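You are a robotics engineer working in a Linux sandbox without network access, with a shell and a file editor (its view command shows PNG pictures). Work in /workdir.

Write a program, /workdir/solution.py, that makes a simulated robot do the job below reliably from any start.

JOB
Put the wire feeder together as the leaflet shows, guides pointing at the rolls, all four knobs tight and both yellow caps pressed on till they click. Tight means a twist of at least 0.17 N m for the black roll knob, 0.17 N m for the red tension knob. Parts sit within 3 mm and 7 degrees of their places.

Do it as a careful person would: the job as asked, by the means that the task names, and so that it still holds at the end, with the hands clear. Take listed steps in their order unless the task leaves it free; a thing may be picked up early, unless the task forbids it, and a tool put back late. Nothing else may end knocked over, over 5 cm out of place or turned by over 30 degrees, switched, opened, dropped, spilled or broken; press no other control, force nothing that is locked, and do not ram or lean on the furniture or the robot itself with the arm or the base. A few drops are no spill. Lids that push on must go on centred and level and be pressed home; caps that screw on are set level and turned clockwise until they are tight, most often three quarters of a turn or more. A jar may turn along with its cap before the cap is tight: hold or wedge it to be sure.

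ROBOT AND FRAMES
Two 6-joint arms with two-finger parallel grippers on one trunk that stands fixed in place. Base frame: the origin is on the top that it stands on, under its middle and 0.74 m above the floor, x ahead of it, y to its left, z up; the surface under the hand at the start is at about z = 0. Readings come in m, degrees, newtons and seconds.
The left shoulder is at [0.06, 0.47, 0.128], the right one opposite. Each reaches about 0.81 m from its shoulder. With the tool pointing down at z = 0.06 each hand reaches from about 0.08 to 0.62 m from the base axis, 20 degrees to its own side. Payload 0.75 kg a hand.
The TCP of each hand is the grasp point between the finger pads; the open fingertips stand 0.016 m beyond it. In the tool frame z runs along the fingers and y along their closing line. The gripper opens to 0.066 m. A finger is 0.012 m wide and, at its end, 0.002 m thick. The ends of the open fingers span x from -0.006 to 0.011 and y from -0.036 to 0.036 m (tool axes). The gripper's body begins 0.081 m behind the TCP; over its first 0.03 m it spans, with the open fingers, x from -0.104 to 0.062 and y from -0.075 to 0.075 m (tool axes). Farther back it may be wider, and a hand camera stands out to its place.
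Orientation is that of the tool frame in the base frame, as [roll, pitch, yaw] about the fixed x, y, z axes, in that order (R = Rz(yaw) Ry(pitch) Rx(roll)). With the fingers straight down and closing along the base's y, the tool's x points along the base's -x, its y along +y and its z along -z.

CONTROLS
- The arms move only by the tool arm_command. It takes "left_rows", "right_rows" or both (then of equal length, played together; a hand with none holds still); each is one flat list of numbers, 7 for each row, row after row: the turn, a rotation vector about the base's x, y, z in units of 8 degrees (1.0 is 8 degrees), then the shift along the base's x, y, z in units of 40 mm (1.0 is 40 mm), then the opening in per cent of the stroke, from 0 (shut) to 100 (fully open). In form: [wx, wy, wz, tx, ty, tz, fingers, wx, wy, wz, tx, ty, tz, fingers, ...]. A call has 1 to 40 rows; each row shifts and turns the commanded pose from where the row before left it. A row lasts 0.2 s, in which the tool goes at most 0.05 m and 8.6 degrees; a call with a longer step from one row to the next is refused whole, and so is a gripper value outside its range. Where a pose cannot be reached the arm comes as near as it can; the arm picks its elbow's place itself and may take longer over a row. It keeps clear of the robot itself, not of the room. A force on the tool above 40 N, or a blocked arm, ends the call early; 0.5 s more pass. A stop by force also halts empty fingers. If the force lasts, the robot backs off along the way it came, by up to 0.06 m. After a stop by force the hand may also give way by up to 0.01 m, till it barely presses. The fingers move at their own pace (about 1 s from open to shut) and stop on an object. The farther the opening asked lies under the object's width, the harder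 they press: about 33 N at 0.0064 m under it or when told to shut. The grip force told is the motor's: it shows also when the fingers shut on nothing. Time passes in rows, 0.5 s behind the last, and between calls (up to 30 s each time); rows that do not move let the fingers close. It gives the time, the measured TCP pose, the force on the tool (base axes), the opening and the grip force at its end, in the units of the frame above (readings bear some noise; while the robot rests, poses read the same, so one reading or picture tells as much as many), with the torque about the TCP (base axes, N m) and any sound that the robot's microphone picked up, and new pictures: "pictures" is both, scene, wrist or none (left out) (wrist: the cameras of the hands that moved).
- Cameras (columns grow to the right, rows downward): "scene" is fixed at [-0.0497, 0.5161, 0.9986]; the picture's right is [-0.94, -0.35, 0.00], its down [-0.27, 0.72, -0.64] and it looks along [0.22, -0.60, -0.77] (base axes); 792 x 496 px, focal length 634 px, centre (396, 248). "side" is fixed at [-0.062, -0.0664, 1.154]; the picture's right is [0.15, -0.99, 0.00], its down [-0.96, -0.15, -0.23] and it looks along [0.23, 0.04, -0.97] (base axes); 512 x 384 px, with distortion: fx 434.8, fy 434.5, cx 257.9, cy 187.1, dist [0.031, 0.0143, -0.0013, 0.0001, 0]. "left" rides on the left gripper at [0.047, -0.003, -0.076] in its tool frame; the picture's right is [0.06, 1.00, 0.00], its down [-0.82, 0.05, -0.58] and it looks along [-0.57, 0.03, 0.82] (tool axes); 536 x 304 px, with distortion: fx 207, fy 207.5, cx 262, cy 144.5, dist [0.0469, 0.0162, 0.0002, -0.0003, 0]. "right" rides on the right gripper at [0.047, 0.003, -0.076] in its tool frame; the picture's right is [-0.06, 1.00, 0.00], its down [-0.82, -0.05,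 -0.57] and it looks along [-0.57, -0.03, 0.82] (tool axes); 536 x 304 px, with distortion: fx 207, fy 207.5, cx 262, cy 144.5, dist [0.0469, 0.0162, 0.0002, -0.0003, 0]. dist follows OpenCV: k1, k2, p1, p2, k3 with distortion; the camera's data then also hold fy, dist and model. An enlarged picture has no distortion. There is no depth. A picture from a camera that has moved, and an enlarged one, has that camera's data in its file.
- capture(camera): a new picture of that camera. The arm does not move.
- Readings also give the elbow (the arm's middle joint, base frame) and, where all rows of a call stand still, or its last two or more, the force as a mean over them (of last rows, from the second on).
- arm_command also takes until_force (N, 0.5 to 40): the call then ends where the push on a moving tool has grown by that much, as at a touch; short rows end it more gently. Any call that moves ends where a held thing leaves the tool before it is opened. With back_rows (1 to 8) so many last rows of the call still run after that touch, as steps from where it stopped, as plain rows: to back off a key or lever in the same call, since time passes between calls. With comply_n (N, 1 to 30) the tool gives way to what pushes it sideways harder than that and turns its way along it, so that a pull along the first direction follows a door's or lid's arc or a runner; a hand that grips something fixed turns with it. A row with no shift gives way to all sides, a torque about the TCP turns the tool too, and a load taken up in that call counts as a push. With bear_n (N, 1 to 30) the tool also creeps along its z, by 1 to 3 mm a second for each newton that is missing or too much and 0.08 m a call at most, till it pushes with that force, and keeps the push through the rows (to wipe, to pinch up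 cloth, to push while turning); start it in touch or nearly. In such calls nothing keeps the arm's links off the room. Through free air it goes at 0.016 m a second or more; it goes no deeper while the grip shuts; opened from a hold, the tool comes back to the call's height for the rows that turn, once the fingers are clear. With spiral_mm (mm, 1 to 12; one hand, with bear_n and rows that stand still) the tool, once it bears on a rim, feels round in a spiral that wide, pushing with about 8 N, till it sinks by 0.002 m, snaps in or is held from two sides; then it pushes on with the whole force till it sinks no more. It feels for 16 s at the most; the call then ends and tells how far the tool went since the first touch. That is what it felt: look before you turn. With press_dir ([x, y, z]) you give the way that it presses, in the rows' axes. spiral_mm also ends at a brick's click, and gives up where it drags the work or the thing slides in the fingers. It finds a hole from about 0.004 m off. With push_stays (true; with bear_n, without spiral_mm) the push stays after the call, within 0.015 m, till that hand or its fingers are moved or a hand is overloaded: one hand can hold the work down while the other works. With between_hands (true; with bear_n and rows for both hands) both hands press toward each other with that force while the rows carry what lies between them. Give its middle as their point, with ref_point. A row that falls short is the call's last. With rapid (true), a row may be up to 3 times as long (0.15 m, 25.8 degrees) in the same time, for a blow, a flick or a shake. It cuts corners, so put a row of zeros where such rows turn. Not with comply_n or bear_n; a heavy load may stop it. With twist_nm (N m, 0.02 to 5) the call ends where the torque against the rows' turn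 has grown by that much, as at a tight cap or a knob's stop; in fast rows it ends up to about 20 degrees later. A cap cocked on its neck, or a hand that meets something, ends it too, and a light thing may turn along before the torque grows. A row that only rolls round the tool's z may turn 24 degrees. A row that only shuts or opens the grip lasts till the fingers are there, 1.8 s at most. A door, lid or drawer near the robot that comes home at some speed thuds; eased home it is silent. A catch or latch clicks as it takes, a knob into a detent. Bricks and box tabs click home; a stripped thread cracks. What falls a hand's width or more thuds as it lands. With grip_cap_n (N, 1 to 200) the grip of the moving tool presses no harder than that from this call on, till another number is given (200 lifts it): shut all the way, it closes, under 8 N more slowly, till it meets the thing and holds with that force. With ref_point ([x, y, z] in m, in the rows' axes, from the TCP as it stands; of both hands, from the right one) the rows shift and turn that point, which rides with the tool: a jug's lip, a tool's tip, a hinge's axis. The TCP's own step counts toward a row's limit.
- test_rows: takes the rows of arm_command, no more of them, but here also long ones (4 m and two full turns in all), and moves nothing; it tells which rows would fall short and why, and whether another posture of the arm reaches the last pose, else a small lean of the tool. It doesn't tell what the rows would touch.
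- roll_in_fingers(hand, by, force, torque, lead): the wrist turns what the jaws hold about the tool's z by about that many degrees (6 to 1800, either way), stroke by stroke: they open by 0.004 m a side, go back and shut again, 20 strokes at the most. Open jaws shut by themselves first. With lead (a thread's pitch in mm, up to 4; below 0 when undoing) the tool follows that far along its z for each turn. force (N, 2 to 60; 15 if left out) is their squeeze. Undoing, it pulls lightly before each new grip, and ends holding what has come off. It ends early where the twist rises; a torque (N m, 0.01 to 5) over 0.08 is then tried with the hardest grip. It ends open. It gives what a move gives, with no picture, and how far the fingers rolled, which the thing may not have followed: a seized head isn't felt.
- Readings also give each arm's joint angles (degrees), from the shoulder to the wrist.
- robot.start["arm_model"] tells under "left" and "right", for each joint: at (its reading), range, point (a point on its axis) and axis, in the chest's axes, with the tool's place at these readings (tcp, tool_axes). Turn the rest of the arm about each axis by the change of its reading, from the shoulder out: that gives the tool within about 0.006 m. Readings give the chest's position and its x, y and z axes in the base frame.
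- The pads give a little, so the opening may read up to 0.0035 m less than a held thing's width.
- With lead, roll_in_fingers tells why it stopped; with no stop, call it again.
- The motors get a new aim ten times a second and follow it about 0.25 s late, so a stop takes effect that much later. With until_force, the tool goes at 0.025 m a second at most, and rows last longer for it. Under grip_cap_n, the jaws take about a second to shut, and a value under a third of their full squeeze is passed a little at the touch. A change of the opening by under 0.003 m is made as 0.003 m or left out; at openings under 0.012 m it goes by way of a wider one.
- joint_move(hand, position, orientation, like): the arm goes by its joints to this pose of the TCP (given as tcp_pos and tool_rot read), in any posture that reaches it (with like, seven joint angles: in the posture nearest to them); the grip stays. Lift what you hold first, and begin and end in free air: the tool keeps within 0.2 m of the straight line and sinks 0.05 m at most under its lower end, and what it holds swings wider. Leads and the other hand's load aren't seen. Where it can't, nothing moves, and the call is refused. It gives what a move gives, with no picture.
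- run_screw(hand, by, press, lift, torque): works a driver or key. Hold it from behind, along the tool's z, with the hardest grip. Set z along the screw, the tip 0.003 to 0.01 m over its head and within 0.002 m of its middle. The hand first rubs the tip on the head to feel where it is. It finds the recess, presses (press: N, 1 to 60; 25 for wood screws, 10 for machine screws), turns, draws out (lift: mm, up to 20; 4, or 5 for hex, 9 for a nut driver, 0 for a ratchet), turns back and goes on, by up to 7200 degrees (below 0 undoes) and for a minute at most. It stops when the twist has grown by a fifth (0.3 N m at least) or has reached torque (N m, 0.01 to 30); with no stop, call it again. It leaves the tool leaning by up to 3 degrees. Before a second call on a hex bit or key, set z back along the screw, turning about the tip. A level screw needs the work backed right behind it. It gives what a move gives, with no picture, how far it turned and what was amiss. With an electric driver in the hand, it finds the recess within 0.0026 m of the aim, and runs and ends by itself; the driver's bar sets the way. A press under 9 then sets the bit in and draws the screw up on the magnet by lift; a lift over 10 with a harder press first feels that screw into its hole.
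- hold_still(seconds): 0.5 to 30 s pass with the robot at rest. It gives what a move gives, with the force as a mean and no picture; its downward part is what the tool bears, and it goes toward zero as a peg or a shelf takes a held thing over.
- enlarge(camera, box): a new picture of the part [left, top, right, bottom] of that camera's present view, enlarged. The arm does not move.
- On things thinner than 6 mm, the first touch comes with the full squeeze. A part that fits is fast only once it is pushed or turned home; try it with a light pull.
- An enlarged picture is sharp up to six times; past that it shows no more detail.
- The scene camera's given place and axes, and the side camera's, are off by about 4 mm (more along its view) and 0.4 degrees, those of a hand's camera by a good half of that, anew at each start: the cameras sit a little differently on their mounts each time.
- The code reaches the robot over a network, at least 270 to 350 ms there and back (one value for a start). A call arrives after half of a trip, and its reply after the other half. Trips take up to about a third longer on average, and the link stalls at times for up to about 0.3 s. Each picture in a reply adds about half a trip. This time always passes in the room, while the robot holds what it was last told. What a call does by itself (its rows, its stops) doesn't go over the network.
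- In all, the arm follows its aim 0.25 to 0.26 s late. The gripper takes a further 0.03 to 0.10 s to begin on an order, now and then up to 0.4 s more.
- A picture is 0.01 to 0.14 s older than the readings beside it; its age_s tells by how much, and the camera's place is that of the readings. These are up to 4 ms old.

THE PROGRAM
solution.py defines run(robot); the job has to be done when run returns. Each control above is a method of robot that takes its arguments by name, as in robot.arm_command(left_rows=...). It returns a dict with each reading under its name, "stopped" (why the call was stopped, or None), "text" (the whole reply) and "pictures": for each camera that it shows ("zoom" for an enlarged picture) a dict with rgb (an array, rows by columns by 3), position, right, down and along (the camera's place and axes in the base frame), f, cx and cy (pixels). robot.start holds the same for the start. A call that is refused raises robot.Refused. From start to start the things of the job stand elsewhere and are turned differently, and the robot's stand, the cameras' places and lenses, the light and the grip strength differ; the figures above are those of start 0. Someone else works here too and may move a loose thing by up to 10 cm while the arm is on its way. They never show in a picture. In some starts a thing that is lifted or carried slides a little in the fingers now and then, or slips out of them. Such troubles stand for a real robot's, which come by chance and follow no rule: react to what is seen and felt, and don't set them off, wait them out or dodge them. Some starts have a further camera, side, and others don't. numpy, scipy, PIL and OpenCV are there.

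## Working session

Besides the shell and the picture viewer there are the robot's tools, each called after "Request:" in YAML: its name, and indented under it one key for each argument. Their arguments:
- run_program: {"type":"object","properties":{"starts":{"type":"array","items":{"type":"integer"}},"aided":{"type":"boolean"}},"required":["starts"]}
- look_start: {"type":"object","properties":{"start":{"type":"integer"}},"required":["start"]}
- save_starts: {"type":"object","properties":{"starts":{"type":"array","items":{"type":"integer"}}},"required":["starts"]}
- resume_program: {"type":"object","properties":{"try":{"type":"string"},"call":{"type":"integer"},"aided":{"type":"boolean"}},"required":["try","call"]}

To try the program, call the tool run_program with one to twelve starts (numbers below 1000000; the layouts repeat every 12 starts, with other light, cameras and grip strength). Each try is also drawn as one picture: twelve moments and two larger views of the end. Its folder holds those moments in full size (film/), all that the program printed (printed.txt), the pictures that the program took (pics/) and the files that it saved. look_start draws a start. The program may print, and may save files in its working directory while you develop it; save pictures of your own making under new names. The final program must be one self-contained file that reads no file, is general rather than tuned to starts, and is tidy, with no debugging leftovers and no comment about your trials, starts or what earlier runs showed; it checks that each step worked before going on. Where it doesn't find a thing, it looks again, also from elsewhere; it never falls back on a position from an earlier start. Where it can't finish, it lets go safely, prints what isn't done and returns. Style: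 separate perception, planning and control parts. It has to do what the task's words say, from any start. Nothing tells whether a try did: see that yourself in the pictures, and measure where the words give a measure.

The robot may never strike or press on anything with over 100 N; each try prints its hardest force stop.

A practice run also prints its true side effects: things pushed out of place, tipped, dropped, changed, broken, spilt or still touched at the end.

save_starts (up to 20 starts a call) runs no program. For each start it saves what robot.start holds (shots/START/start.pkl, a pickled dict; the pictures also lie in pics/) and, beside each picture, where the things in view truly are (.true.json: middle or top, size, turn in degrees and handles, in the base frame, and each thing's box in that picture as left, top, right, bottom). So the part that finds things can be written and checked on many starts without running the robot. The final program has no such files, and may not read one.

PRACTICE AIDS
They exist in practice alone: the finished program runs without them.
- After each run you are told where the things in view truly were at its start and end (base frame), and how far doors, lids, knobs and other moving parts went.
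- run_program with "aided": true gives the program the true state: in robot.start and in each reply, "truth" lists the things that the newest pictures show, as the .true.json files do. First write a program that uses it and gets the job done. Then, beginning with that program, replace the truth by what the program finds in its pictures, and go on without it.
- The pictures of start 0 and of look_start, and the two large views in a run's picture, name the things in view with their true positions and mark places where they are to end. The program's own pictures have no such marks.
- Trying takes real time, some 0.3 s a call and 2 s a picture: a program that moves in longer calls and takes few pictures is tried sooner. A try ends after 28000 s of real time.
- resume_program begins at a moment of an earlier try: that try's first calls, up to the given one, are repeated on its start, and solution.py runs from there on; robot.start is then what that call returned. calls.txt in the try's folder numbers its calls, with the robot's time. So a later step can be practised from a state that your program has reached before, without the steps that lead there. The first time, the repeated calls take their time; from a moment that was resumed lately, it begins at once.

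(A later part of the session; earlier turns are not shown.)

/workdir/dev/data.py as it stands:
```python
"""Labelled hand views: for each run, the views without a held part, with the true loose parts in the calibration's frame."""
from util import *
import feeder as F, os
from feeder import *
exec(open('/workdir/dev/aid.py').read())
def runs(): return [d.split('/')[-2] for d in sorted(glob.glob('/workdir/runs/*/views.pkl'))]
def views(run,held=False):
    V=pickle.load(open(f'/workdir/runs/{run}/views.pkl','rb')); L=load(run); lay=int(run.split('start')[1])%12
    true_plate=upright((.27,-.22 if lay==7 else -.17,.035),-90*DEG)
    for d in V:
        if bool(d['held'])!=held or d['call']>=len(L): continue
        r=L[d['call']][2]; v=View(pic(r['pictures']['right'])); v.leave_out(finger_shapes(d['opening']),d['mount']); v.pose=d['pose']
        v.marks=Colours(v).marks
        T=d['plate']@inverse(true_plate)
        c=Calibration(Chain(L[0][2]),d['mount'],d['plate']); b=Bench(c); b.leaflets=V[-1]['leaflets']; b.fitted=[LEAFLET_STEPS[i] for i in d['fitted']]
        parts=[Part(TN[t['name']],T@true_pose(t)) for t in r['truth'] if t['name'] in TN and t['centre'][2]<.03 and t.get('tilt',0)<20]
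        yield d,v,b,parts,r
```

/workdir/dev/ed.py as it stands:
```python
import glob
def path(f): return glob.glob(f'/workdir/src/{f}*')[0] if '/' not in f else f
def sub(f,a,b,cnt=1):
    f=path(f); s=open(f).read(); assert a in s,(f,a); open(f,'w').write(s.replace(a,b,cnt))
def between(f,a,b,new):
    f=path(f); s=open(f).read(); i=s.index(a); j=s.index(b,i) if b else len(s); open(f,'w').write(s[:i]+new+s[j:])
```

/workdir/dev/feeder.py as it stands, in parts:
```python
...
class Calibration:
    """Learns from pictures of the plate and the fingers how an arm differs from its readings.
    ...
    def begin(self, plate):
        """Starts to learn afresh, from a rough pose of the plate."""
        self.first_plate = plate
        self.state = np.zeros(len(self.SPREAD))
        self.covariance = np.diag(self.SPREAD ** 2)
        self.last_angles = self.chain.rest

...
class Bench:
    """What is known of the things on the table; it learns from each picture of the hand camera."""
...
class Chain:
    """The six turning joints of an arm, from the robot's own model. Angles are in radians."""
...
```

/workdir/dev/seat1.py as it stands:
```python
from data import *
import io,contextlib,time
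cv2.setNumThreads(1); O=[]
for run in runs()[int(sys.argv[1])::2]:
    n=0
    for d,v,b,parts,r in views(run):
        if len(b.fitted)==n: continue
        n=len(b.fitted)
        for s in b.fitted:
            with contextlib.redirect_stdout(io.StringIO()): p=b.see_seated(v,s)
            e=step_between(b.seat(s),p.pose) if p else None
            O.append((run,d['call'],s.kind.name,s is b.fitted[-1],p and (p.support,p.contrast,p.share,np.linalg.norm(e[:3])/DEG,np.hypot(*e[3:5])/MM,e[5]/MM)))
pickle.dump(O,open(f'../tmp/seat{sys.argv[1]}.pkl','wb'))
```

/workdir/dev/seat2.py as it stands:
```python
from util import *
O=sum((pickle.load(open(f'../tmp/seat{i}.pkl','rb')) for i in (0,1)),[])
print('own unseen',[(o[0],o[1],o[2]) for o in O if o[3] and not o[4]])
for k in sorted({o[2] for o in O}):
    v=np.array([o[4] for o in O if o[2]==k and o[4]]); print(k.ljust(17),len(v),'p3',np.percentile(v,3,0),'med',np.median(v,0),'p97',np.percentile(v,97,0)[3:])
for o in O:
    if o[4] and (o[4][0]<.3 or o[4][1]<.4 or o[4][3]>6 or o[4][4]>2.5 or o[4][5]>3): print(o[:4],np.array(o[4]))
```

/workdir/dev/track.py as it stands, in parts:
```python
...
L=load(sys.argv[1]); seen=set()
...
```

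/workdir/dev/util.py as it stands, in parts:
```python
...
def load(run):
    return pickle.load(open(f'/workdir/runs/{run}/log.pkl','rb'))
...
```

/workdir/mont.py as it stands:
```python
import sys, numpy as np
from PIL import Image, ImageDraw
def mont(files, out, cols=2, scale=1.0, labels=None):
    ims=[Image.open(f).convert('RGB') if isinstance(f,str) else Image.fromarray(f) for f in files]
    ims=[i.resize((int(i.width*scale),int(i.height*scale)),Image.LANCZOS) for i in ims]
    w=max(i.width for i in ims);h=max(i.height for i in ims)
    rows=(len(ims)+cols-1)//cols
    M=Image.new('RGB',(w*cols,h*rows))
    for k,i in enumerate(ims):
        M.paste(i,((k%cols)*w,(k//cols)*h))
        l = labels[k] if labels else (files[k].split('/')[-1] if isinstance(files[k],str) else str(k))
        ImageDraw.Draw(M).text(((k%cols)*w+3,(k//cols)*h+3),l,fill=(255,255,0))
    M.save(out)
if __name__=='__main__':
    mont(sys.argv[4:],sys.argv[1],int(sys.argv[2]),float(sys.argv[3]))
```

```bash
cd /workdir/dev; python3 - <<'E'
from ed import *
sub('/workdir/dev/data.py',"c=Calibration(Chain(L[0][2]),d['mount'],d['plate']); b=Bench(c)","c=Calibration(Chain(L[0][2]),d['mount']); c.begin(d['plate']); b=Bench(c)")
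E
python3 build.py; time (python3 seat1.py 0 & python3 seat1.py 1; wait); python3 seat2.py; cat util.py sum.py show.py track.py
```

```text
own unseen []
black roll knob   57 p3 [ 0.38  0.86  0.76  0.11  0.15 -0.95] med [ 0.73  0.92  0.95  0.68  0.54 -0.34] p97 [1.82 1.36 3.37]
blue guide        59 p3 [ 0.52  0.78  0.61  0.37  0.09 -2.41] med [ 0.65  0.88  1.    1.09  0.49 -0.58] p97 [2.15 1.12 0.33]
brass guide       32 p3 [ 0.55  0.5   0.62  0.46  0.31 -5.8 ] med [ 0.61  0.7   0.92  1.54  0.79 -1.91] p97 [ 3.39  1.9  -0.51]
drive roll        77 p3 [ 0.59  0.83  0.33  0.59  0.16 -1.38] med [ 0.7   0.95  0.56  2.53  0.76 -0.05] p97 [4.5  1.55 2.25]
pressure arm      78 p3 [ 0.63  0.65  0.5   0.37  0.23 -2.29] med [ 0.78  0.9   0.78  1.22  0.94 -1.07] p97 [2.32 1.97 0.16]
red tension knob  16 p3 [0.6  0.78 1.   0.13 0.06 0.08] med [0.67 0.86 1.   0.52 0.18 1.1 ] p97 [0.91 0.75 2.2 ]
white guide       69 p3 [ 0.61  0.53  0.71  0.36  0.11 -2.27] med [0.73 0.73 0.95 0.86 0.49 0.08] p97 [11.1   1.46  2.35]
yellow cap        43 p3 [ 0.64  0.47  0.84  0.22  0.09 -0.79] med [0.74 0.68 0.89 0.76 0.4  0.84] p97 [1.52 0.89 1.93]
('011_start0', 103, 'white guide', False) [ 0.83  0.92  0.98 11.61  0.32  1.31]
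('011_start0', 126, 'white guide', False) [ 0.72  0.85  0.85 11.08  0.8   2.38]
('011_start0', 246, 'white guide', False) [ 0.71  0.8   0.92 10.98  0.46  3.15]
('011_start0', 287, 'white guide', False) [ 0.67  0.73  0.87 11.46  0.22  3.06]
('011_start0', 310, 'white guide', False) [ 0.72  0.67  0.89 11.1   0.35  1.81]
('011_start0', 333, 'white guide', False) [ 0.69  0.8   0.96 10.71  0.76  1.15]
('011_start2', 284, 'black roll knob', True) [0.4  0.96 1.   2.52 0.57 3.08]
('012_start6', 308, 'yellow cap', True) [0.8  0.35 0.85 0.21 0.38 0.23]
('012_start10', 289, 'black roll knob', True) [0.49 0.98 1.   1.48 1.08 3.98]
('012_start3', 483, 'brass guide', False) [ 0.69  0.    0.    1.38  1.7  -6.09]
('012_start9', 185, 'black roll knob', True) [0.37 0.94 1.   0.79 1.64 5.13]
import pickle, cv2, numpy as np, sys, glob
sys.path.insert(0,'/workdir')
from mont import mont
def load(run):
    return pickle.load(open(f'/workdir/runs/{run}/log.pkl','rb'))
def pic(p):
    q=dict(p); q['rgb']=cv2.imdecode(np.frombuffer(p['png'],np.uint8),1); return q
def shots(L,cams=('right','left','zoom')):
    out=[]
    for i,(n,kw,r) in enumerate(L):
        for c in r['pictures']:
            if c in cams: out.append((i,c,r))
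    return out
np.set_printoptions(precision=2,suppress=True,linewidth=200)
def overlay(view,items,scale=2,crop=None,gain=1.0):
    import feeder as F
    im=np.clip(view.rgb*float(gain),0,255).astype(np.uint8)
    im=cv2.resize(im,None,fx=scale,fy=scale,interpolation=cv2.INTER_CUBIC)
    for it in items:
        solid,pose=it[:2]; col=it[2] if len(it)>2 else (255,0,255)
        e=F.EdgeSet(view,solid,pose,it[3] if len(it)>3 else ())
        if len(e)==0: continue
        px,n=e.project(pose)
        for p in (px+0.5)*scale-0.5: cv2.circle(im,(int(round(p[0]*16)),int(round(p[1]*16))),12,col,-1,cv2.LINE_AA,4)
    if crop is not None:
        l,t,r,b=[int(c*scale) for c in crop]; im=im[max(t,0):b,max(l,0):r]
    return im
import sys,glob,re
for d in sorted(glob.glob(f'/workdir/runs/{sys.argv[1]}_*'),key=lambda d:int(d.split('start')[1])):
    out=[];feel=[];step='';last=None
    for l in open(d+'/out.txt'):
        l=l.strip()
        if l.startswith('====='): step=''.join(w[0] if i else w[:3] for i,w in enumerate(l[6:].replace('(','').split()[:-2]))+l.split()[-1]
        elif l.startswith('FEEL'): feel.append(step[:3]+l[-1])
        elif re.match(r'(fit|no fit|t=|held|seated|grasp|width|search|leaflet|tight|down|>> None \| stopped in row \d+ \(right hand\): (the torque grew|it sank)|>> snap|#)',l): continue
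        else:
            l=l[:int(sys.argv[2]) if len(sys.argv)>2 else 110]
            if l not in [o[1] for o in out[-4:]]: out.append((step,l))
    print('##',d.split('/')[-1],'feel:',' '.join(feel))
    for s,l in out[:int(sys.argv[3]) if len(sys.argv)>3 else 16]: print('  ',s,l)
"""show.py RUN a b : prints calls a..b of a log"""
from util import *
L=load(sys.argv[1]); a,b=int(sys.argv[2]),int(sys.argv[3])
np.set_printoptions(precision=1)
for i in range(a,min(b+1,len(L))):
    n,kw,r=L[i]
    if 'right_tcp_pos' not in r: print(i,n,kw); continue
    rows=np.reshape(kw.get('right_rows',[0]*7),(-1,7)); s=rows.sum(0)
    print(i,f"t={r['t']}",len(rows),'rows',s[:3]*8,s[3:6]*40,round(rows[-1,6]),{k:v for k,v in kw.items() if k not in('right_rows','press_dir')},'->',np.array(r['right_tcp_pos'])*1000,np.array(r['right_joint angles'])[[0,1,3,4,5,6]],'F',np.array(r['right_ft_force']),'T',r['right_ft_torque'],'w',round(r['right_grip_width']*1000,1),(r['stopped'] or '')[:90],r.get('heard',''))
"""track.py RUN name: prints the true places of things with that name whenever they change"""
from util import *
L=load(sys.argv[1]); seen=set()
for i,(n,kw,r) in enumerate(L):
    for t in r.get('truth',[]):
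        if sys.argv[2] in t['name']:
            k=(t['name'],tuple(t['centre']),t.get('yaw'),t.get('tilt'))
            if k not in seen: print(i,*k)
            seen.add(k)
real	0m40.395s
user	1m12.380s
sys	0m0.442s
```

View /workdir/start0/pics/000_scene.png

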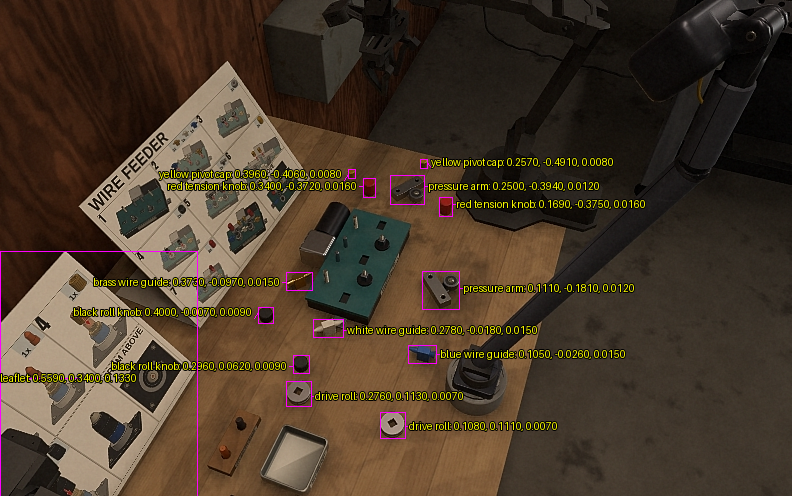

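```bash
cd /workdir/dev; python3 track.py 011_start0 white | tail -4; for r in 011_start2 012_start10 012_start9; do echo $r; python3 track.py $r "black roll" | tail -8; done; ls ../runs; cat ../runs/012_start3/printed.txt | tail -40
```

```text
59 white wire guide (0.269, -0.171, 0.052) -90.0 0
60 white wire guide (0.27, -0.169, 0.042) -91.0 1
62 white wire guide (0.27, -0.17, 0.042) -91.0 0
101 white wire guide (0.268, -0.172, 0.044) -89.0 13
011_start2
263 black roll knob (0.25, -0.215, 0.066) -85.0 0
268 black roll knob (0.25, -0.215, 0.065) -40.0 0
272 black roll knob (0.25, -0.215, 0.065) -39.0 0
273 black roll knob (0.25, -0.215, 0.064) 11.0 0
278 black roll knob (0.25, -0.215, 0.064) 8.0 0
279 black roll knob (0.25, -0.215, 0.064) 5.0 0
280 black roll knob (0.25, -0.215, 0.064) 2.0 0
281 black roll knob (0.25, -0.215, 0.064) 1.0 0
012_start10
258 black roll knob (0.25, -0.215, 0.065) 172.0 0
264 black roll knob (0.25, -0.215, 0.065) 173.0 0
265 black roll knob (0.25, -0.215, 0.064) -90.0 0
275 black roll knob (0.25, -0.215, 0.064) -88.0 0
282 black roll knob (0.25, -0.215, 0.064) -91.0 0
283 black roll knob (0.25, -0.215, 0.064) -95.0 0
284 black roll knob (0.25, -0.215, 0.064) -98.0 0
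285 black roll knob (0.25, -0.215, 0.064) -101.0 0
012_start9
239 black roll knob (0.25, -0.215, 0.065) -40.0 0
240 black roll knob (0.25, -0.215, 0.065) -41.0 0
243 black roll knob (0.25, -0.215, 0.064) 21.0 0
250 black roll knob (0.25, -0.215, 0.064) 20.0 0
251 black roll knob (0.25, -0.215, 0.064) 18.0 0
252 black roll knob (0.25, -0.215, 0.064) 16.0 0
253 black roll knob (0.25, -0.215, 0.064) 13.0 0
254 black roll knob (0.25, -0.215, 0.064) 12.0 0
002_start0
003_start0
004_start0
004_start2
004_start6
005_start1
005_start10
005_start3
006_start0
006_start2
006_start6
007_start1
007_start7
008_start1
009_start1
011_start0
011_start1
011_start2
012_start10
012_start11
012_start3
012_start4
012_start5
012_start6
012_start7
012_start8
012_start9
real time 1253 cpu 42 calls 485
```

```bash
cd /workdir/dev; grep -v "fit " ../runs/012_start3/out.txt | sed -n '1,400p' | awk 'NR<40 || (NR>95 && NR<150)' | cut -c1-170
```

```text
   leaflet [ 620.9 -140.4    0. ] -90.71186217820528 1.0243334547524754
   leaflet [546. 338.   0.] -90.18109743323583 0.3940483622670748
  search ['drive roll', 'yellow cap']
  search ['yellow cap']
  search ['yellow cap']
  search ['yellow cap']
  search ['yellow cap']
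  search ['yellow cap']
===== blue guide (inlet side) call 23
  grasp [145.7 -62.   29. ] lean 0 q [78.  17.1 97.9 -1.8 66.1 65.7] open 38.0 cost 0.64
   t=67.1 miss [-0.   0.  -0.1] [ 0.6  0.8 -1.4] F [0.1 1.6 2.7]
   t=69.3 miss [-0. -0. -0.] [1.2 1.1 1. ] F [0.1 1.1 2.6]
   width 12.7 32.7
   t=73.0 miss [ 0.  0. -0.] [ 0.6  2.1 -0.2] F [ 0.1  0.8 -2.6]
   held 0.47 185 [-0.3  0.   0.5] [-0.5  0.1  1.3]
   t=80.0 miss [-0.3  0.  -0.1] [ 0.3 -1.  -0.7] F [0.4 0.8 2. ]
   t=81.9 miss [0.3 0.  0.4] [0.3 0.2 0.2] F [0.1 1.4 1.7]
   t=81.9 off seat [ 0.3  0.4 11.2] tilt 0.3
   t=84.2 off seat [ 0.6 -0.   5.6] tilt 0.4
   t=86.0 off seat [ 0.4 -0.4  4.8] tilt 0.3
   t=86.0 off seat [ 0.4 -0.4  4.8] tilt 0.3
   FEEL 0
   t=86.0 off seat [ 0.4 -0.4  4.8] tilt 0.3
   t=103.9 off seat [ 0.1 -0.7 -1. ] tilt 2.4
   held 0.59 185 [-0.2 -0.9 -0.1] [-0.3  0.1 -0.2]
   t=103.9 off seat [ 0.4 -0.9 -0.6] tilt 1.6
   t=108.0 miss [-1.4  0.3 -0.6] [ 8.  -4.3 -7.4] F [ 0.5  0.7 -3.6]
   seated 0.62 144 [-0.2  0.1 -0.4] [-0.1 -0.4 -1.4]
===== white guide (middle) call 41
  grasp [247.9  54.9  29. ] lean 0 q [70.3 46.7 47.3 -1.8 87.2 -6.8] open 38.0 cost 0.68
   t=119.1 miss [-0.6  0.1 -0.1] [ 0.5 -1.2 -7.3] F [ 3.6 11.5 -0.7]
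   t=121.2 miss [ 0.4 -0.2 -0.2] [-0.6  0.3  4.6] F [2.3 5.6 0.5]
   t=122.6 miss [0.4 0.  0.3] [-1.6  0.2  2.1] F [-2.7 -4.8  1.5]
   width 12.7 33.1
   t=126.1 miss [-0.5  0.   0. ] [ 0.2  0.5 -5.6] F [ 0.1  0.6 -3.4]
   held 0.69 181 [ 0.  -1.2 -0.1] [-0.2  0.1 -0.6]
   t=132.8 miss [ 0.4  0.3 -0.4] [0.9 0.3 1.9] F [0.7 1.  3.2]
   t=134.7 miss [-0.4 -0.1  0.3] [-0.9 -0.2 -0.1] F [0.4 0.8 3.2]
   t=134.7 off seat [-0.8 -0.3 10.9] tilt 0.4
   t=246.6 miss [-0.1  0.   0.1] [-0.1  0.1  0.1] F [0.2 0.8 0.3]
   t=246.6 off seat [-0.1  0.1 16.6] tilt 0.1
   t=249.2 off seat [ 0.1 -0.5 11.3] tilt 0.1
   t=251.5 off seat [ 0.2 -0.4  3.2] tilt 0.2
   t=253.3 off seat [ 0.1 -0.4 -0.5] tilt 0.2
   t=253.3 off seat [ 0.1 -0.4 -0.5] tilt 0.2
   held 0.64 178 [ 0.1 -3.4  0.6] [-0.5  0.  -0.3]
   t=253.3 off seat [ 0.1 -0.6 -0.1] tilt 3.7
   t=258.7 miss [-0.2  0.  -0.3] [ 0.2 -0.3 -5.2] F [ 0.3  0.7 -3.1]
   seated 0.68 196 [-0.8 -0.8  0. ] [-0.1  0.1  0.3]
===== black roll knob (inlet side) call 115
  grasp [324.8  68.3  19. ] lean 12 q [ 61.7  49.1  45.5   4.1  76.  154. ] open 49.0 cost 0.77
   t=268.5 miss [-0.4  0.5 -0.4] [-0.1 -0.8 -7.2] F [ 3.8  6.1 -0.6]
   t=270.6 miss [ 0.1 -0.1  0.3] [ 0.1 -0.8  2.4] F [3.1 5.2 1.2]
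   t=272.0 miss [ 0.1 -0.2  0.3] [ 0.1 -0.7  2.3] F [-3.1 -6.6  0.3]
   width 23.8 32.6
   t=275.5 miss [-0.3  0.1 -0.2] [ 1.7  2.1 -4.2] F [ 0.2 -0.4 -3. ]
   held 0.67 154 [-0.  -0.5  0. ] [-0.1 -0.   0.9]
   t=281.1 miss [-0.1 -0.3  0.1] [1.3 1.6 4.3] F [-0.2  1.2  2.2]
   t=283.1 miss [-0.1  0.   0.1] [0.1 0.4 0.1] F [0.4 1.4 2.9]
   t=283.1 off seat [ 0.1  0.3 13.6] tilt 0.1
   t=285.2 off seat [0.3 0.6 9. ] tilt 0.3
   t=287.0 off seat [0.1 0.2 8.1] tilt 0.3
   t=287.0 off seat [0.1 0.2 8.1] tilt 0.3
   held 0.75 140 [-0.  -1.9  0. ] [-0.4  0.  -0.4]
   t=287.0 off seat [0.2 0.2 8.3] tilt 1.8
   t=289.9 miss [-0.2 -0.  -0.1] [ 0.5  2.6 -0.2] F [ 0.3 -0.3 -3.2]
   held 0.74 140 [-0.   0.3 -0. ] [ 0.1 -0.   0.1]
   t=293.9 miss [ 0.2  0.2 -0.3] [ 1. -1.  0.] F [0.6 0.  1.5]
   t=295.8 miss [ 0.3  0.  -0.1] [ 0.  -0.4  0.5] F [1.1 0.1 1.8]
   t=295.8 off seat [ 0.  -0.3 14.1] tilt 0.3
   t=297.9 off seat [ 0.  -0.6  5. ] tilt 0.2
   t=297.9 off seat [ 0.  -0.6  5. ] tilt 0.2
   held 0.73 142 [-0.  -0.3  0. ] [-0.1 -0.  -0. ]
   t=297.9 off seat [ 0.1 -0.3  5.3] tilt 0.4
   t=303.1 miss [-0.4  0.4 -0.1] [-1.7 -0.  -8.5] F [-2.8 -4.2 -1.7]
   t=304.6 miss [-0.2  0.3 -0.1] [-1.1  1.3 -3. ] F [ 1.3  2.  -2. ]
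   t=309.6 miss [-0.2  0.1  0.2] [-0.7 -2.5 -1.4] F [2.9 5.1 0.4]
   t=311.1 miss [ 0.1  0.1 -0.1] [-0.4 -1.1 -0.3] F [-1.7 -1.5 -2.3]
   t=317.5 stroke 160 0.02 0.0243
   t=324.2 miss [ 0.3 -0.1  0.3] [ 0.5 -0.5  0.1] F [ 2.2  4.7 -1.5]
   t=330.3 stroke 162 0.0 0.0243
   t=341.7 stroke 161 0.02 0.0227
   t=353.3 stroke 161 -0.01 0.0227
   t=360.1 miss [-0.3 -0.1  0.2] [ 0.2 -1.7 -1.1] F [ 1.4  3.2 -2.1]
   t=361.5 miss [-0.  -0.1  0.1] [-0.3  0.   0.4] F [-0.1  0.2 -3.3]
   t=367.7 stroke 162 0.0 0.023
   t=370.4 miss [ 0.5 -0.2 -0.2] [-0.7  0.6  1.4] F [ 2.6  4.9 -1. ]
   t=375.8 miss [ 0.2 -0.   0.3] [ 0.5 -0.8  0.8] F [1.7 2.3 0. ]
   t=382.2 stroke 160 -0.01 0.0227
   t=388.7 miss [-0.1  0.2  0. ] [ 0.4 -1.4 -0.4] F [ 0.4  1.6 -3.4]
   t=390.2 miss [0.2 0.  0. ] [-0.2 -0.3  1.2] F [ 2.9  3.4 -1. ]
   t=396.4 stroke 162 0.01 0.0235
   t=403.1 miss [-0.1 -0.   0.3] [-1.  -2.3 -1.3] F [ 1.6  3.3 -1. ]
```

```bash
cd /workdir/dev; cat cmdtrack.py; python3 - <<'E'
from util import *
L=load('012_start3')
print(L[1][2]['text']); print(L[1][2].keys())
for i,(n,kw,r) in enumerate(L):
    if r.get('stopped'): print(i,r['stopped'][:200])
E
```

```text
from util import *
import feeder as F
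from scipy.spatial.transform import Rotation as R
L=load(sys.argv[1]); ch=F.Chain(L[0][2])
def meas(r): return F.frame(r['right_tcp_pos'],R.from_euler('xyz',r['right_tool_rot'],degrees=True).as_matrix())
C=meas(L[0][2]); np.set_printoptions(precision=1)
print(np.array(L[0][2]['right_joint angles']), L[0][2]['arm_model']['right']['at'])
for i,(n,kw,r) in enumerate(L):
    if n!='arm_command': continue
    for row in np.reshape(kw['right_rows'],(-1,7)): C=F.nudged(C,np.r_[row[:3]*8*F.DEG,row[3:6]*.04])
    M=meas(r); q=ch.solve(M,np.array(r['right_joint angles'])[ch.USED]*F.DEG)[0]; qc=ch.solve(C,q)[0]
    o={k:v for k,v in kw.items() if k not in('right_rows','press_dir')}
    if int(sys.argv[2])<=i<=int(sys.argv[3]): print(i,(qc-q)/F.DEG,F.step_between(M,C)[3:]*1000,o,round(row[6]),(r['stopped'] or '')[:60])
t: 3.3
left_tcp_pos: [0.3964, 0.4704, 0.2669]
left_tool_rot: [179.8, -0.8, 179.9]
left_ft_force: [1.6, -0.3, 1.4]
left_ft_torque: [0.02, 0.12, 0.01]
left_grip_width: 0.066
left_grip_force: 0.0
left_joint angles: [0.0, -3.5, 0.0, 86.7, -0.2, 97.6, -0.2]
left_elbow: [0.101, 0.47, 0.4309]
right_tcp_pos: [0.2161, -0.1736, 0.2339]
right_tool_rot: [-179.6, -0.2, -179.9]
right_ft_force: [0.5, 1.1, 2.3]
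right_ft_torque: [-0.17, 0.02, 0.03]
right_grip_width: 0.066
right_grip_force: 0.0
right_joint angles: [62.2, -4.3, 0.0, 93.9, 0.0, 90.9, 62.0]
right_elbow: [0.077, -0.4371, 0.432]
right joints allow a turn about the tool's z of: [110.0, -230.0]
chest position: [0.0, 0.0001, 0.128]
chest axes: [[1.0, 0.0, 0.0], [0.0, 1.0, 0.0], [0.0, 0.0, 1.0]]
dict_keys(['stopped', 'text', 't', 'left_tcp_pos', 'left_tool_rot', 'left_ft_force', 'left_ft_torque', 'left_grip_width', 'left_grip_force', 'left_joint angles', 'left_elbow', 'right_tcp_pos', 'right_tool_rot', 'right_ft_force', 'right_ft_torque', 'right_grip_width', 'right_grip_force', 'right_joint angles', 'right_elbow', "right joints allow a turn about the tool's z of", 'chest position', 'chest axes', 'truth', 'pictures'])
71 stopped in row 2 (right hand): it sank and bears again, or is held from two sides; the commanded pose is now the measured one
181 stopped in row 13 (right hand): the torque grew by the amount asked; the commanded pose is now the measured one
266 stopped in row 15 (right hand): the torque grew by the amount asked; the commanded pose is now the measured one
402 stopped in row 15 (right hand): the torque grew by the amount asked; the commanded pose is now the measured one
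469 stopped in row 14 (right hand): the torque grew by the amount asked; the commanded pose is now the measured one
```

```bash
cd /workdir/dev; grep -n "=====" ../runs/012_start3/out.txt; python3 show.py 012_start3 128 150 | cut -c1-220
```

```text
25:===== blue guide (inlet side) call 23
49:===== white guide (middle) call 41
70:===== brass guide (outlet side) call 58
95:===== drive roll (inlet side) call 76
120:===== drive roll (outlet side) call 97
142:===== black roll knob (inlet side) call 115
201:===== black roll knob (outlet side) call 195
264:===== pressure arm (inlet side) call 278
286:===== pressure arm (outlet side) call 296
308:===== yellow cap (inlet side) call 314
330:===== yellow cap (outlet side) call 331
351:===== red tension knob (inlet side) call 347
398:===== red tension knob (outlet side) call 414
128 t=287.0 5 rows [0. 0. 0.] [0. 0. 0.] 0 {'bear_n': 5} -> [ 251.5 -129.3   84.2] [ 57.7   6.4 111.3   7.3  53.2 145.4] F [-0.1  1.2  1.9] T [-0.05, 0.0, 0.01] w 23.8  
129 capture {'camera': 'right'}
130 t=289.9 6 rows [ 3.1 -1.1 -0.1] [ 2.4  2.9 54.4] 0 {} -> [ 252.1 -127.7  126. ] [ 57.4   2.6 107.7   7.5  59.  146. ] F [ 0.3 -0.3 -3.2] T [0.17, -0.06, -0.02] w 23.8  
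131 t=291.4 3 rows [-0.2  0.3  0.2] [ -2.4  -5.5 -10.6] 0 {} -> [ 251.3 -131.9  119.8] [ 57.2   2.2 109.4   7.5  57.5 145.5] F [ 3.1  4.3 -0.1] T [-0.15, 0.05, 0.07] w 23.8  
132 capture {'camera': 'right'}
133 t=293.9 4 rows [-1.1  0.9  0.2] [ -0.1   1.8 -26.3] 0 {} -> [ 252.3 -130.9  101.3] [ 57.    4.  111.    8.3  54.5 144.6] F [0.6 0.  1.5] T [-0.11, 0.05, 0.03] w 23.8  
134 t=295.8 5 rows [-0.1 -0.1  0.4] [ -1.5   1.3 -12. ] 0 {} -> [ 251.2 -130.2   89.8] [ 57.2   4.9 112.4   8.7  52.1 144. ] F [1.1 0.1 1.8] T [-0.12, 0.08, 0.01] w 23.8  
135 t=297.9 6 rows [0. 0. 0.] [0. 0. 0.] 0 {'bear_n': 5} -> [ 251.2 -130.4   80.8] [ 57.2   5.9 112.9   8.7  51.1 143.5] F [-2.1 -6.  13.7] T [-0.07, 0.03, -0.01] w 23.8  
136 capture {'camera': 'right'}
137 t=301.4 1 rows [0. 0. 0.] [0. 0. 0.] 68 {} -> [ 251.3 -130.6   80.7] [ 57.2   5.9 112.9   8.6  51.  143.7] F [1.1 0.8 0.6] T [-0.05, 0.09, 0.0] w 44.7  
138 t=303.1 4 rows [-14.4  -0.7  -0.4] [ 1.6  5.8 -1.6] 68 {} -> [ 250.9 -126.3   72.4] [ 61.7  13.8 102.5  -1.5  65.3 154. ] F [-2.8 -4.2 -1.7] T [0.18, -0.03, -0.02] w 44.7  
139 t=304.6 3 rows [ 1.2 -0.9  0. ] [ 2.2  0.6 14.4] 68 {} -> [ 251.5 -125.    77.9] [ 61.7  13.5 101.7  -1.6  66.1 154.1] F [ 1.3  2.  -2. ] T [-0.05, 0.04, 0.0] w 44.7  
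140 t=308.2 14 rows [ -5.    9.4 316.9] [0. 0. 0.] 68 {} -> [ 252.5 -123.2   81.8] [  62.4   13.6  100.8   -3.    67.1 -162.2] F [ 3.1  5.3 -0.4] T [-0.07, -0.02, 0.03] w 44.7  
141 t=309.6 3 rows [0.9 1.1 0.2] [-1.1 -6.1 -2.8] 68 {} -> [ 252.  -128.7   79.5] [  61.5   12.8  102.4   -1.8   66.  -163.7] F [2.9 5.1 0.4] T [-0.14, 0.05, -0.01] w 44.7  
142 t=311.1 3 rows [ 0.4 -0.2 -0.2] [1.6 4.5 2.2] 68 {} -> [ 252.2 -127.3   80.6] [  61.5   12.8  102.2   -1.6   66.  -163.5] F [-1.7 -1.5 -2.3] T [0.07, -0.04, 0.0] w 44.7  
143 t=313.7 2 rows [0. 0. 0.] [0. 0. 0.] 0 {'grip_cap_n': 15} -> [ 252.2 -126.6   81.4] [  61.6   12.8  102.2   -1.8   65.9 -163.5] F [-0.2  0.   0. ] T [-0.04, 0.02, -0.05] w 24.0  
144 t=317.5 15 rows [   5.1   -9.6 -324.8] [ 0.  0. -1.] 0 {'twist_nm': 0.15} -> [ 252.7 -126.6   81.2] [ 60.8  13.3 101.5  -0.1  66.8 159.9] F [1.3 2.  0.6] T [-0.08, 0.08, 0.02] w 24.3  
145 t=318.9 1 rows [0. 0. 0.] [0. 0. 0.] 68 {} -> [ 252.8 -126.4   81.1] [ 60.8  13.3 101.5  -0.2  66.8 160.1] F [1.5 1.7 0.1] T [-0.09, 0.11, -0.03] w 45.2  
146 t=322.8 15 rows [ -5.1   9.6 322.9] [0. 0. 0.] 68 {} -> [ 252.7 -124.2   79.7] [  61.7   13.2  101.9   -1.8   65.6 -161.2] F [ 2.4  5.8 -0.2] T [-0.15, 0.02, 0.01] w 45.2  
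147 t=324.2 3 rows [-0.4  0.2 -0. ] [-0.3 -2.7  0.5] 68 {} -> [ 253.1 -126.7   80. ] [  61.4   12.9  102.3   -1.7   65.6 -161.7] F [ 2.2  4.7 -1.5] T [0.05, -0.04, 0.01] w 45.2  
148 t=326.5 2 rows [0. 0. 0.] [0. 0. 0.] 0 {'grip_cap_n': 15} -> [ 252.2 -126.4   80.1] [  61.4   12.9  102.3   -1.5   65.7 -162. ] F [ 1.2  3.6 -4.3] T [0.24, -0.07, -0.07] w 24.0  
149 t=330.3 15 rows [   5.1   -9.6 -324.8] [ 0.  0. -1.] 0 {'twist_nm': 0.15} -> [ 252.7 -125.3   80.8] [ 61.   13.3 101.4  -0.5  66.5 161.9] F [ 3.1  7.2 -0.9] T [-0.03, 0.2, 0.0] w 24.3  
150 t=331.6 1 rows [0. 0. 0.] [0. 0. 0.] 68 {} -> [ 253.  -125.7   80.9] [ 61.   13.3 101.5  -0.6  66.5 162.2] F [ 1.7  2.9 -1.1] T [0.13, 0.0, -0.02] w 45.2  
```

```bash
cd /workdir/dev; python3 - <<'E'
from util import *
import subprocess
for d in sorted(glob.glob('/workdir/runs/01[12]*')):
    run=d.split('/')[-1]; L=load(run)
    print(run,[(i,r['heard']) for i,(n,kw,r) in enumerate(L) if r.get('heard')])
E
```

```text
011_start0 [(305, 'snap'), (328, 'snap')]
011_start1 []
011_start2 []
012_start10 [(336, 'snap'), (338, 'pop'), (339, 'snap'), (354, 'snap')]
012_start11 [(283, 'snap'), (299, 'snap')]
012_start3 [(327, 'snap'), (342, 'snap')]
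012_start4 [(324, 'snap'), (341, 'snap')]
012_start5 [(554, 'snap'), (572, 'snap')]
012_start6 [(304, 'snap'), (321, 'snap')]
012_start7 [(329, 'snap'), (347, 'snap')]
012_start8 [(586, 'snap'), (602, 'snap')]
012_start9 [(308, 'pop'), (316, 'snap'), (317, 'pop'), (331, 'snap')]
```

```bash
cd /workdir/dev; python3 show.py 012_start10 333 341 | cut -c1-220; python3 show.py 012_start9 303 319 | cut -c1-220;  python3 show.py 012_start3 322 329 | cut -c1-220; python3 track.py 012_start9 yellow | sed -n 1,40p | awk '$1>300 && $1<322'
```

```text
333 capture {'camera': 'right'}
334 t=669.7 4 rows [-0.7  0.2 -0.1] [ -4.1  -1.1 -23.6] 0 {} -> [ 318.8 -152.3   91.1] [ 51.2  14.8  97.1  -0.8  68.8 -42.5] F [1.2 0.7 2.1] T [-0.1, 0.1, -0.01] w 14.2  
335 t=671.5 5 rows [ 0.  -0.4  0. ] [ -1.9   0.6 -11.9] 0 {} -> [ 316.4 -151.7   78.9] [ 51.7  15.5  98.7  -1.3  66.6 -41.7] F [0.2 0.6 1.7] T [-0.1, 0.13, -0.01] w 14.2  
336 t=673.6 6 rows [0. 0. 0.] [0. 0. 0.] 0 {'bear_n': 5} -> [ 316.7 -150.8   68.4] [ 51.8  16.3  99.6  -1.3  64.6 -41.5] F [-0.5 -1.  14. ] T [-0.13, 0.15, -0.07] w 14.2  snap
337 capture {'camera': 'right'}
338 t=675.5 1 rows [0. 0. 0.] [0. 0. 0.] 38 {} -> [ 320.1 -151.1   68.5] [ 51.4  16.1  99.9  -1.5  63.6 -41.7] F [ 4.5  1.8 11.5] T [-0.12, 0.21, 0.01] w 24.7  pop
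339 t=677.6 6 rows [-0.  0. -0.] [-1.9  2.6 56. ] 38 {} -> [ 312.4 -152.2  107.6] [ 52.2  13.8  95.2  -1.5  73.1 -41.5] F [-0.4  0.3 -3.3] T [0.08, -0.05, 0.03] w 25.2  snap
340 t=679.2 1 rows [0. 0. 0.] [0. 0. 0.] 100 {} -> [ 312.8 -151.9  109.5] [ 52.2  13.8  94.9  -1.5  73.4 -41.5] F [-1.1 -0.5 -2.7] T [0.13, -0.1, -0.01] w 66.0  
341 capture {'camera': 'right'}
303 t=622.5 6 rows [0. 0. 0.] [0. 0. 0.] 0 {'bear_n': 5} -> [ 320.6 -151.8   69.2] [ 51.4  16.8  98.7  -1.8  65.5 -37.2] F [ 0.   0.4 10.5] T [-0.2, 0.12, 0.01] w 14.5  
304 capture {'camera': 'right'}
305 t=625.9 10 rows [0. 0. 0.] [0. 0. 0.] 0 {'bear_n': 14} -> [ 320.1 -151.7   68.2] [ 51.5  16.7  99.   -1.7  65.  -37.2] F [-3.2 -1.4 16.5] T [-0.12, 0.14, 0.01] w 14.5  
306 t=628.7 10 rows [0. 0. 0.] [0. 0. 0.] 0 {'bear_n': 22} -> [ 320.  -151.3   67.1] [ 51.5  16.6  99.4  -1.7  64.3 -37.2] F [-4.9 -5.2 21.9] T [-0.29, 0.17, -0.01] w 14.0  
307 t=631.5 10 rows [0. 0. 0.] [0. 0. 0.] 0 {'bear_n': 30} -> [ 320.  -151.4   67.1] [ 51.5  16.5  99.6  -1.7  64.1 -37.2] F [-7.7 -8.6 32.2] T [-0.42, 0.28, -0.05] w 14.0  
308 t=633.5 6 rows [ 1.2 -1.2 -0.4] [ 3.5  3.7 62.6] 0 {} -> [ 321.2 -150.7   99.9] [ 51.5  15.   95.1  -1.8  71.3 -37.1] F [-0.4 -0.7 -2.9] T [0.15, -0.12, 0.01] w 14.0  pop
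309 t=635.0 3 rows [-0.1 -0.1 -0.2] [ 0.1 -2.2 10.7] 0 {} -> [ 321.6 -152.   111.2] [ 51.4  14.2  93.9  -1.8  73.2 -37.1] F [-0.8  0.7 -2.4] T [0.14, -0.07, 0.03] w 14.0  
310 capture {'camera': 'right'}
311 t=637.5 5 rows [2.2 0.3 0.4] [ -2.3  -4.9 -24.4] 0 {} -> [ 321.6 -155.5   91.6] [ 50.4  13.8  98.5  -0.4  67.1 -38.5] F [ 3.6  4.9 -0.3] T [-0.16, 0.07, 0.01] w 14.0  
312 t=639.3 5 rows [-0.5  0.8  0.4] [ -1.8   1.5 -19.3] 0 {} -> [ 321.6 -154.6   82.2] [ 50.4  14.4  99.6  -0.1  65.  -39. ] F [1.3 0.7 2.3] T [-0.17, 0.08, -0.01] w 14.0  
313 t=640.7 3 rows [-0.4  0.3 -0.1] [-1.6  1.  -4.4] 0 {} -> [ 320.6 -154.    76.7] [ 50.5  14.8 100.1  -0.1  64.1 -39. ] F [1.2 0.5 0.8] T [-0.14, 0.09, 0.0] w 14.0  
314 t=642.5 5 rows [0. 0. 0.] [0. 0. 0.] 0 {'bear_n': 5} -> [ 319.5 -152.6   69.4] [ 50.7  15.3 100.9   0.   62.6 -39. ] F [0.8 2.5 2.6] T [-0.1, 0.06, 0.03] w 14.0  
315 capture {'camera': 'right'}
316 t=646.0 10 rows [0. 0. 0.] [0. 0. 0.] 0 {'bear_n': 14} -> [ 320.  -151.9   66.8] [ 50.7  15.4 101.4   0.   61.5 -38.9] F [ 0.2 -1.5 14.9] T [-0.28, 0.14, 0.02] w 14.0  snap
317 t=647.2 1 rows [0. 0. 0.] [0. 0. 0.] 38 {} -> [ 323.  -152.1   67.3] [ 50.4  15.5 101.2   0.1  61.4 -39. ] F [-0.4  0.  11.6] T [-0.06, 0.11, 0.01] w 24.7  pop
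318 t=649.2 6 rows [ 0.3 -0.6 -0.1] [-1.1  2.3 55.7] 38 {} -> [ 316.9 -153.7  103.1] [ 50.9  13.3  96.9   0.1  70.1 -38.5] F [-0.7 -0.7 -3.1] T [0.14, -0.09, -0.02] w 25.0  
319 t=650.6 1 rows [0. 0. 0.] [0. 0. 0.] 100 {} -> [ 317.  -153.4  104.2] [ 50.9  13.2  96.8   0.1  70.2 -38.4] F [ 0.2  0.4 -1.9] T [0.16, -0.07, -0.03] w 65.5  
322 capture {'camera': 'right'}
323 t=698.6 5 rows [-0.7  2.1  0.1] [ -0.3  -2.7 -29.4] 0 {} -> [ 316.9 -153.3   98.5] [  51.4   14.4   96.2   -0.9   70.9 -126.2] F [0.6 0.4 1.9] T [-0.13, 0.15, 0.0] w 14.7  
324 t=700.5 5 rows [-0.1 -0.   0.2] [ -0.6   1.4 -14.1] 0 {} -> [ 316.2 -152.    83.5] [  51.6   15.6   97.5   -1.    68.5 -126.1] F [0.5 0.9 2.7] T [-0.1, 0.13, -0.02] w 14.7  
325 t=702.5 6 rows [0. 0. 0.] [0. 0. 0.] 0 {'bear_n': 5} -> [ 316.5 -151.6   73.9] [  51.6   16.3   98.4   -1.1   66.7 -126.1] F [-1.  -1.4  8.6] T [-0.12, 0.16, -0.02] w 14.7  
326 capture {'camera': 'right'}
327 t=706.1 10 rows [0. 0. 0.] [0. 0. 0.] 0 {'bear_n': 14} -> [ 315.8 -152.    72.8] [  51.7   16.3   98.7   -1.1   66.4 -126.1] F [-3.  -2.3 16.9] T [-0.18, 0.1, -0.01] w 14.7  snap
328 t=708.2 1 rows [0. 0. 0.] [0. 0. 0.] 39 {} -> [ 315.8 -152.1   72.8] [  51.7   16.3   98.7   -1.1   66.4 -126.1] F [-0.7 -0.5  1.2] T [0.03, 0.06, -0.03] w 25.7  
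329 t=710.3 6 rows [ 0.6 -0.6 -0.3] [ 1.8  1.7 56.4] 39 {} -> [ 315.8 -152.3  110.6] [  51.6   14.3   93.9   -1.1   74.3 -126.1] F [ 0.3 -0.4 -3.4] T [0.09, -0.08, -0.01] w 25.7  
301 yellow pivot cap (0.317, -0.153, 0.085) -66.0 1
302 yellow pivot cap (0.316, -0.151, 0.074) -66.0 1
303 yellow pivot cap (0.316, -0.151, 0.062) -66.0 2
305 yellow pivot cap (0.316, -0.151, 0.061) -66.0 0
306 yellow pivot cap (0.316, -0.151, 0.061) -67.0 0
308 yellow pivot cap (0.317, -0.151, 0.094) -67.0 1
309 yellow pivot cap (0.317, -0.152, 0.106) -67.0 1
311 yellow pivot cap (0.318, -0.155, 0.086) -67.0 1
312 yellow pivot cap (0.318, -0.154, 0.077) -67.0 2
313 yellow pivot cap (0.317, -0.153, 0.071) -67.0 2
314 yellow pivot cap (0.316, -0.152, 0.064) -67.0 2
316 yellow pivot cap (0.316, -0.151, 0.062) -67.0 2
317 yellow pivot cap (0.316, -0.151, 0.063) -67.0 0
```

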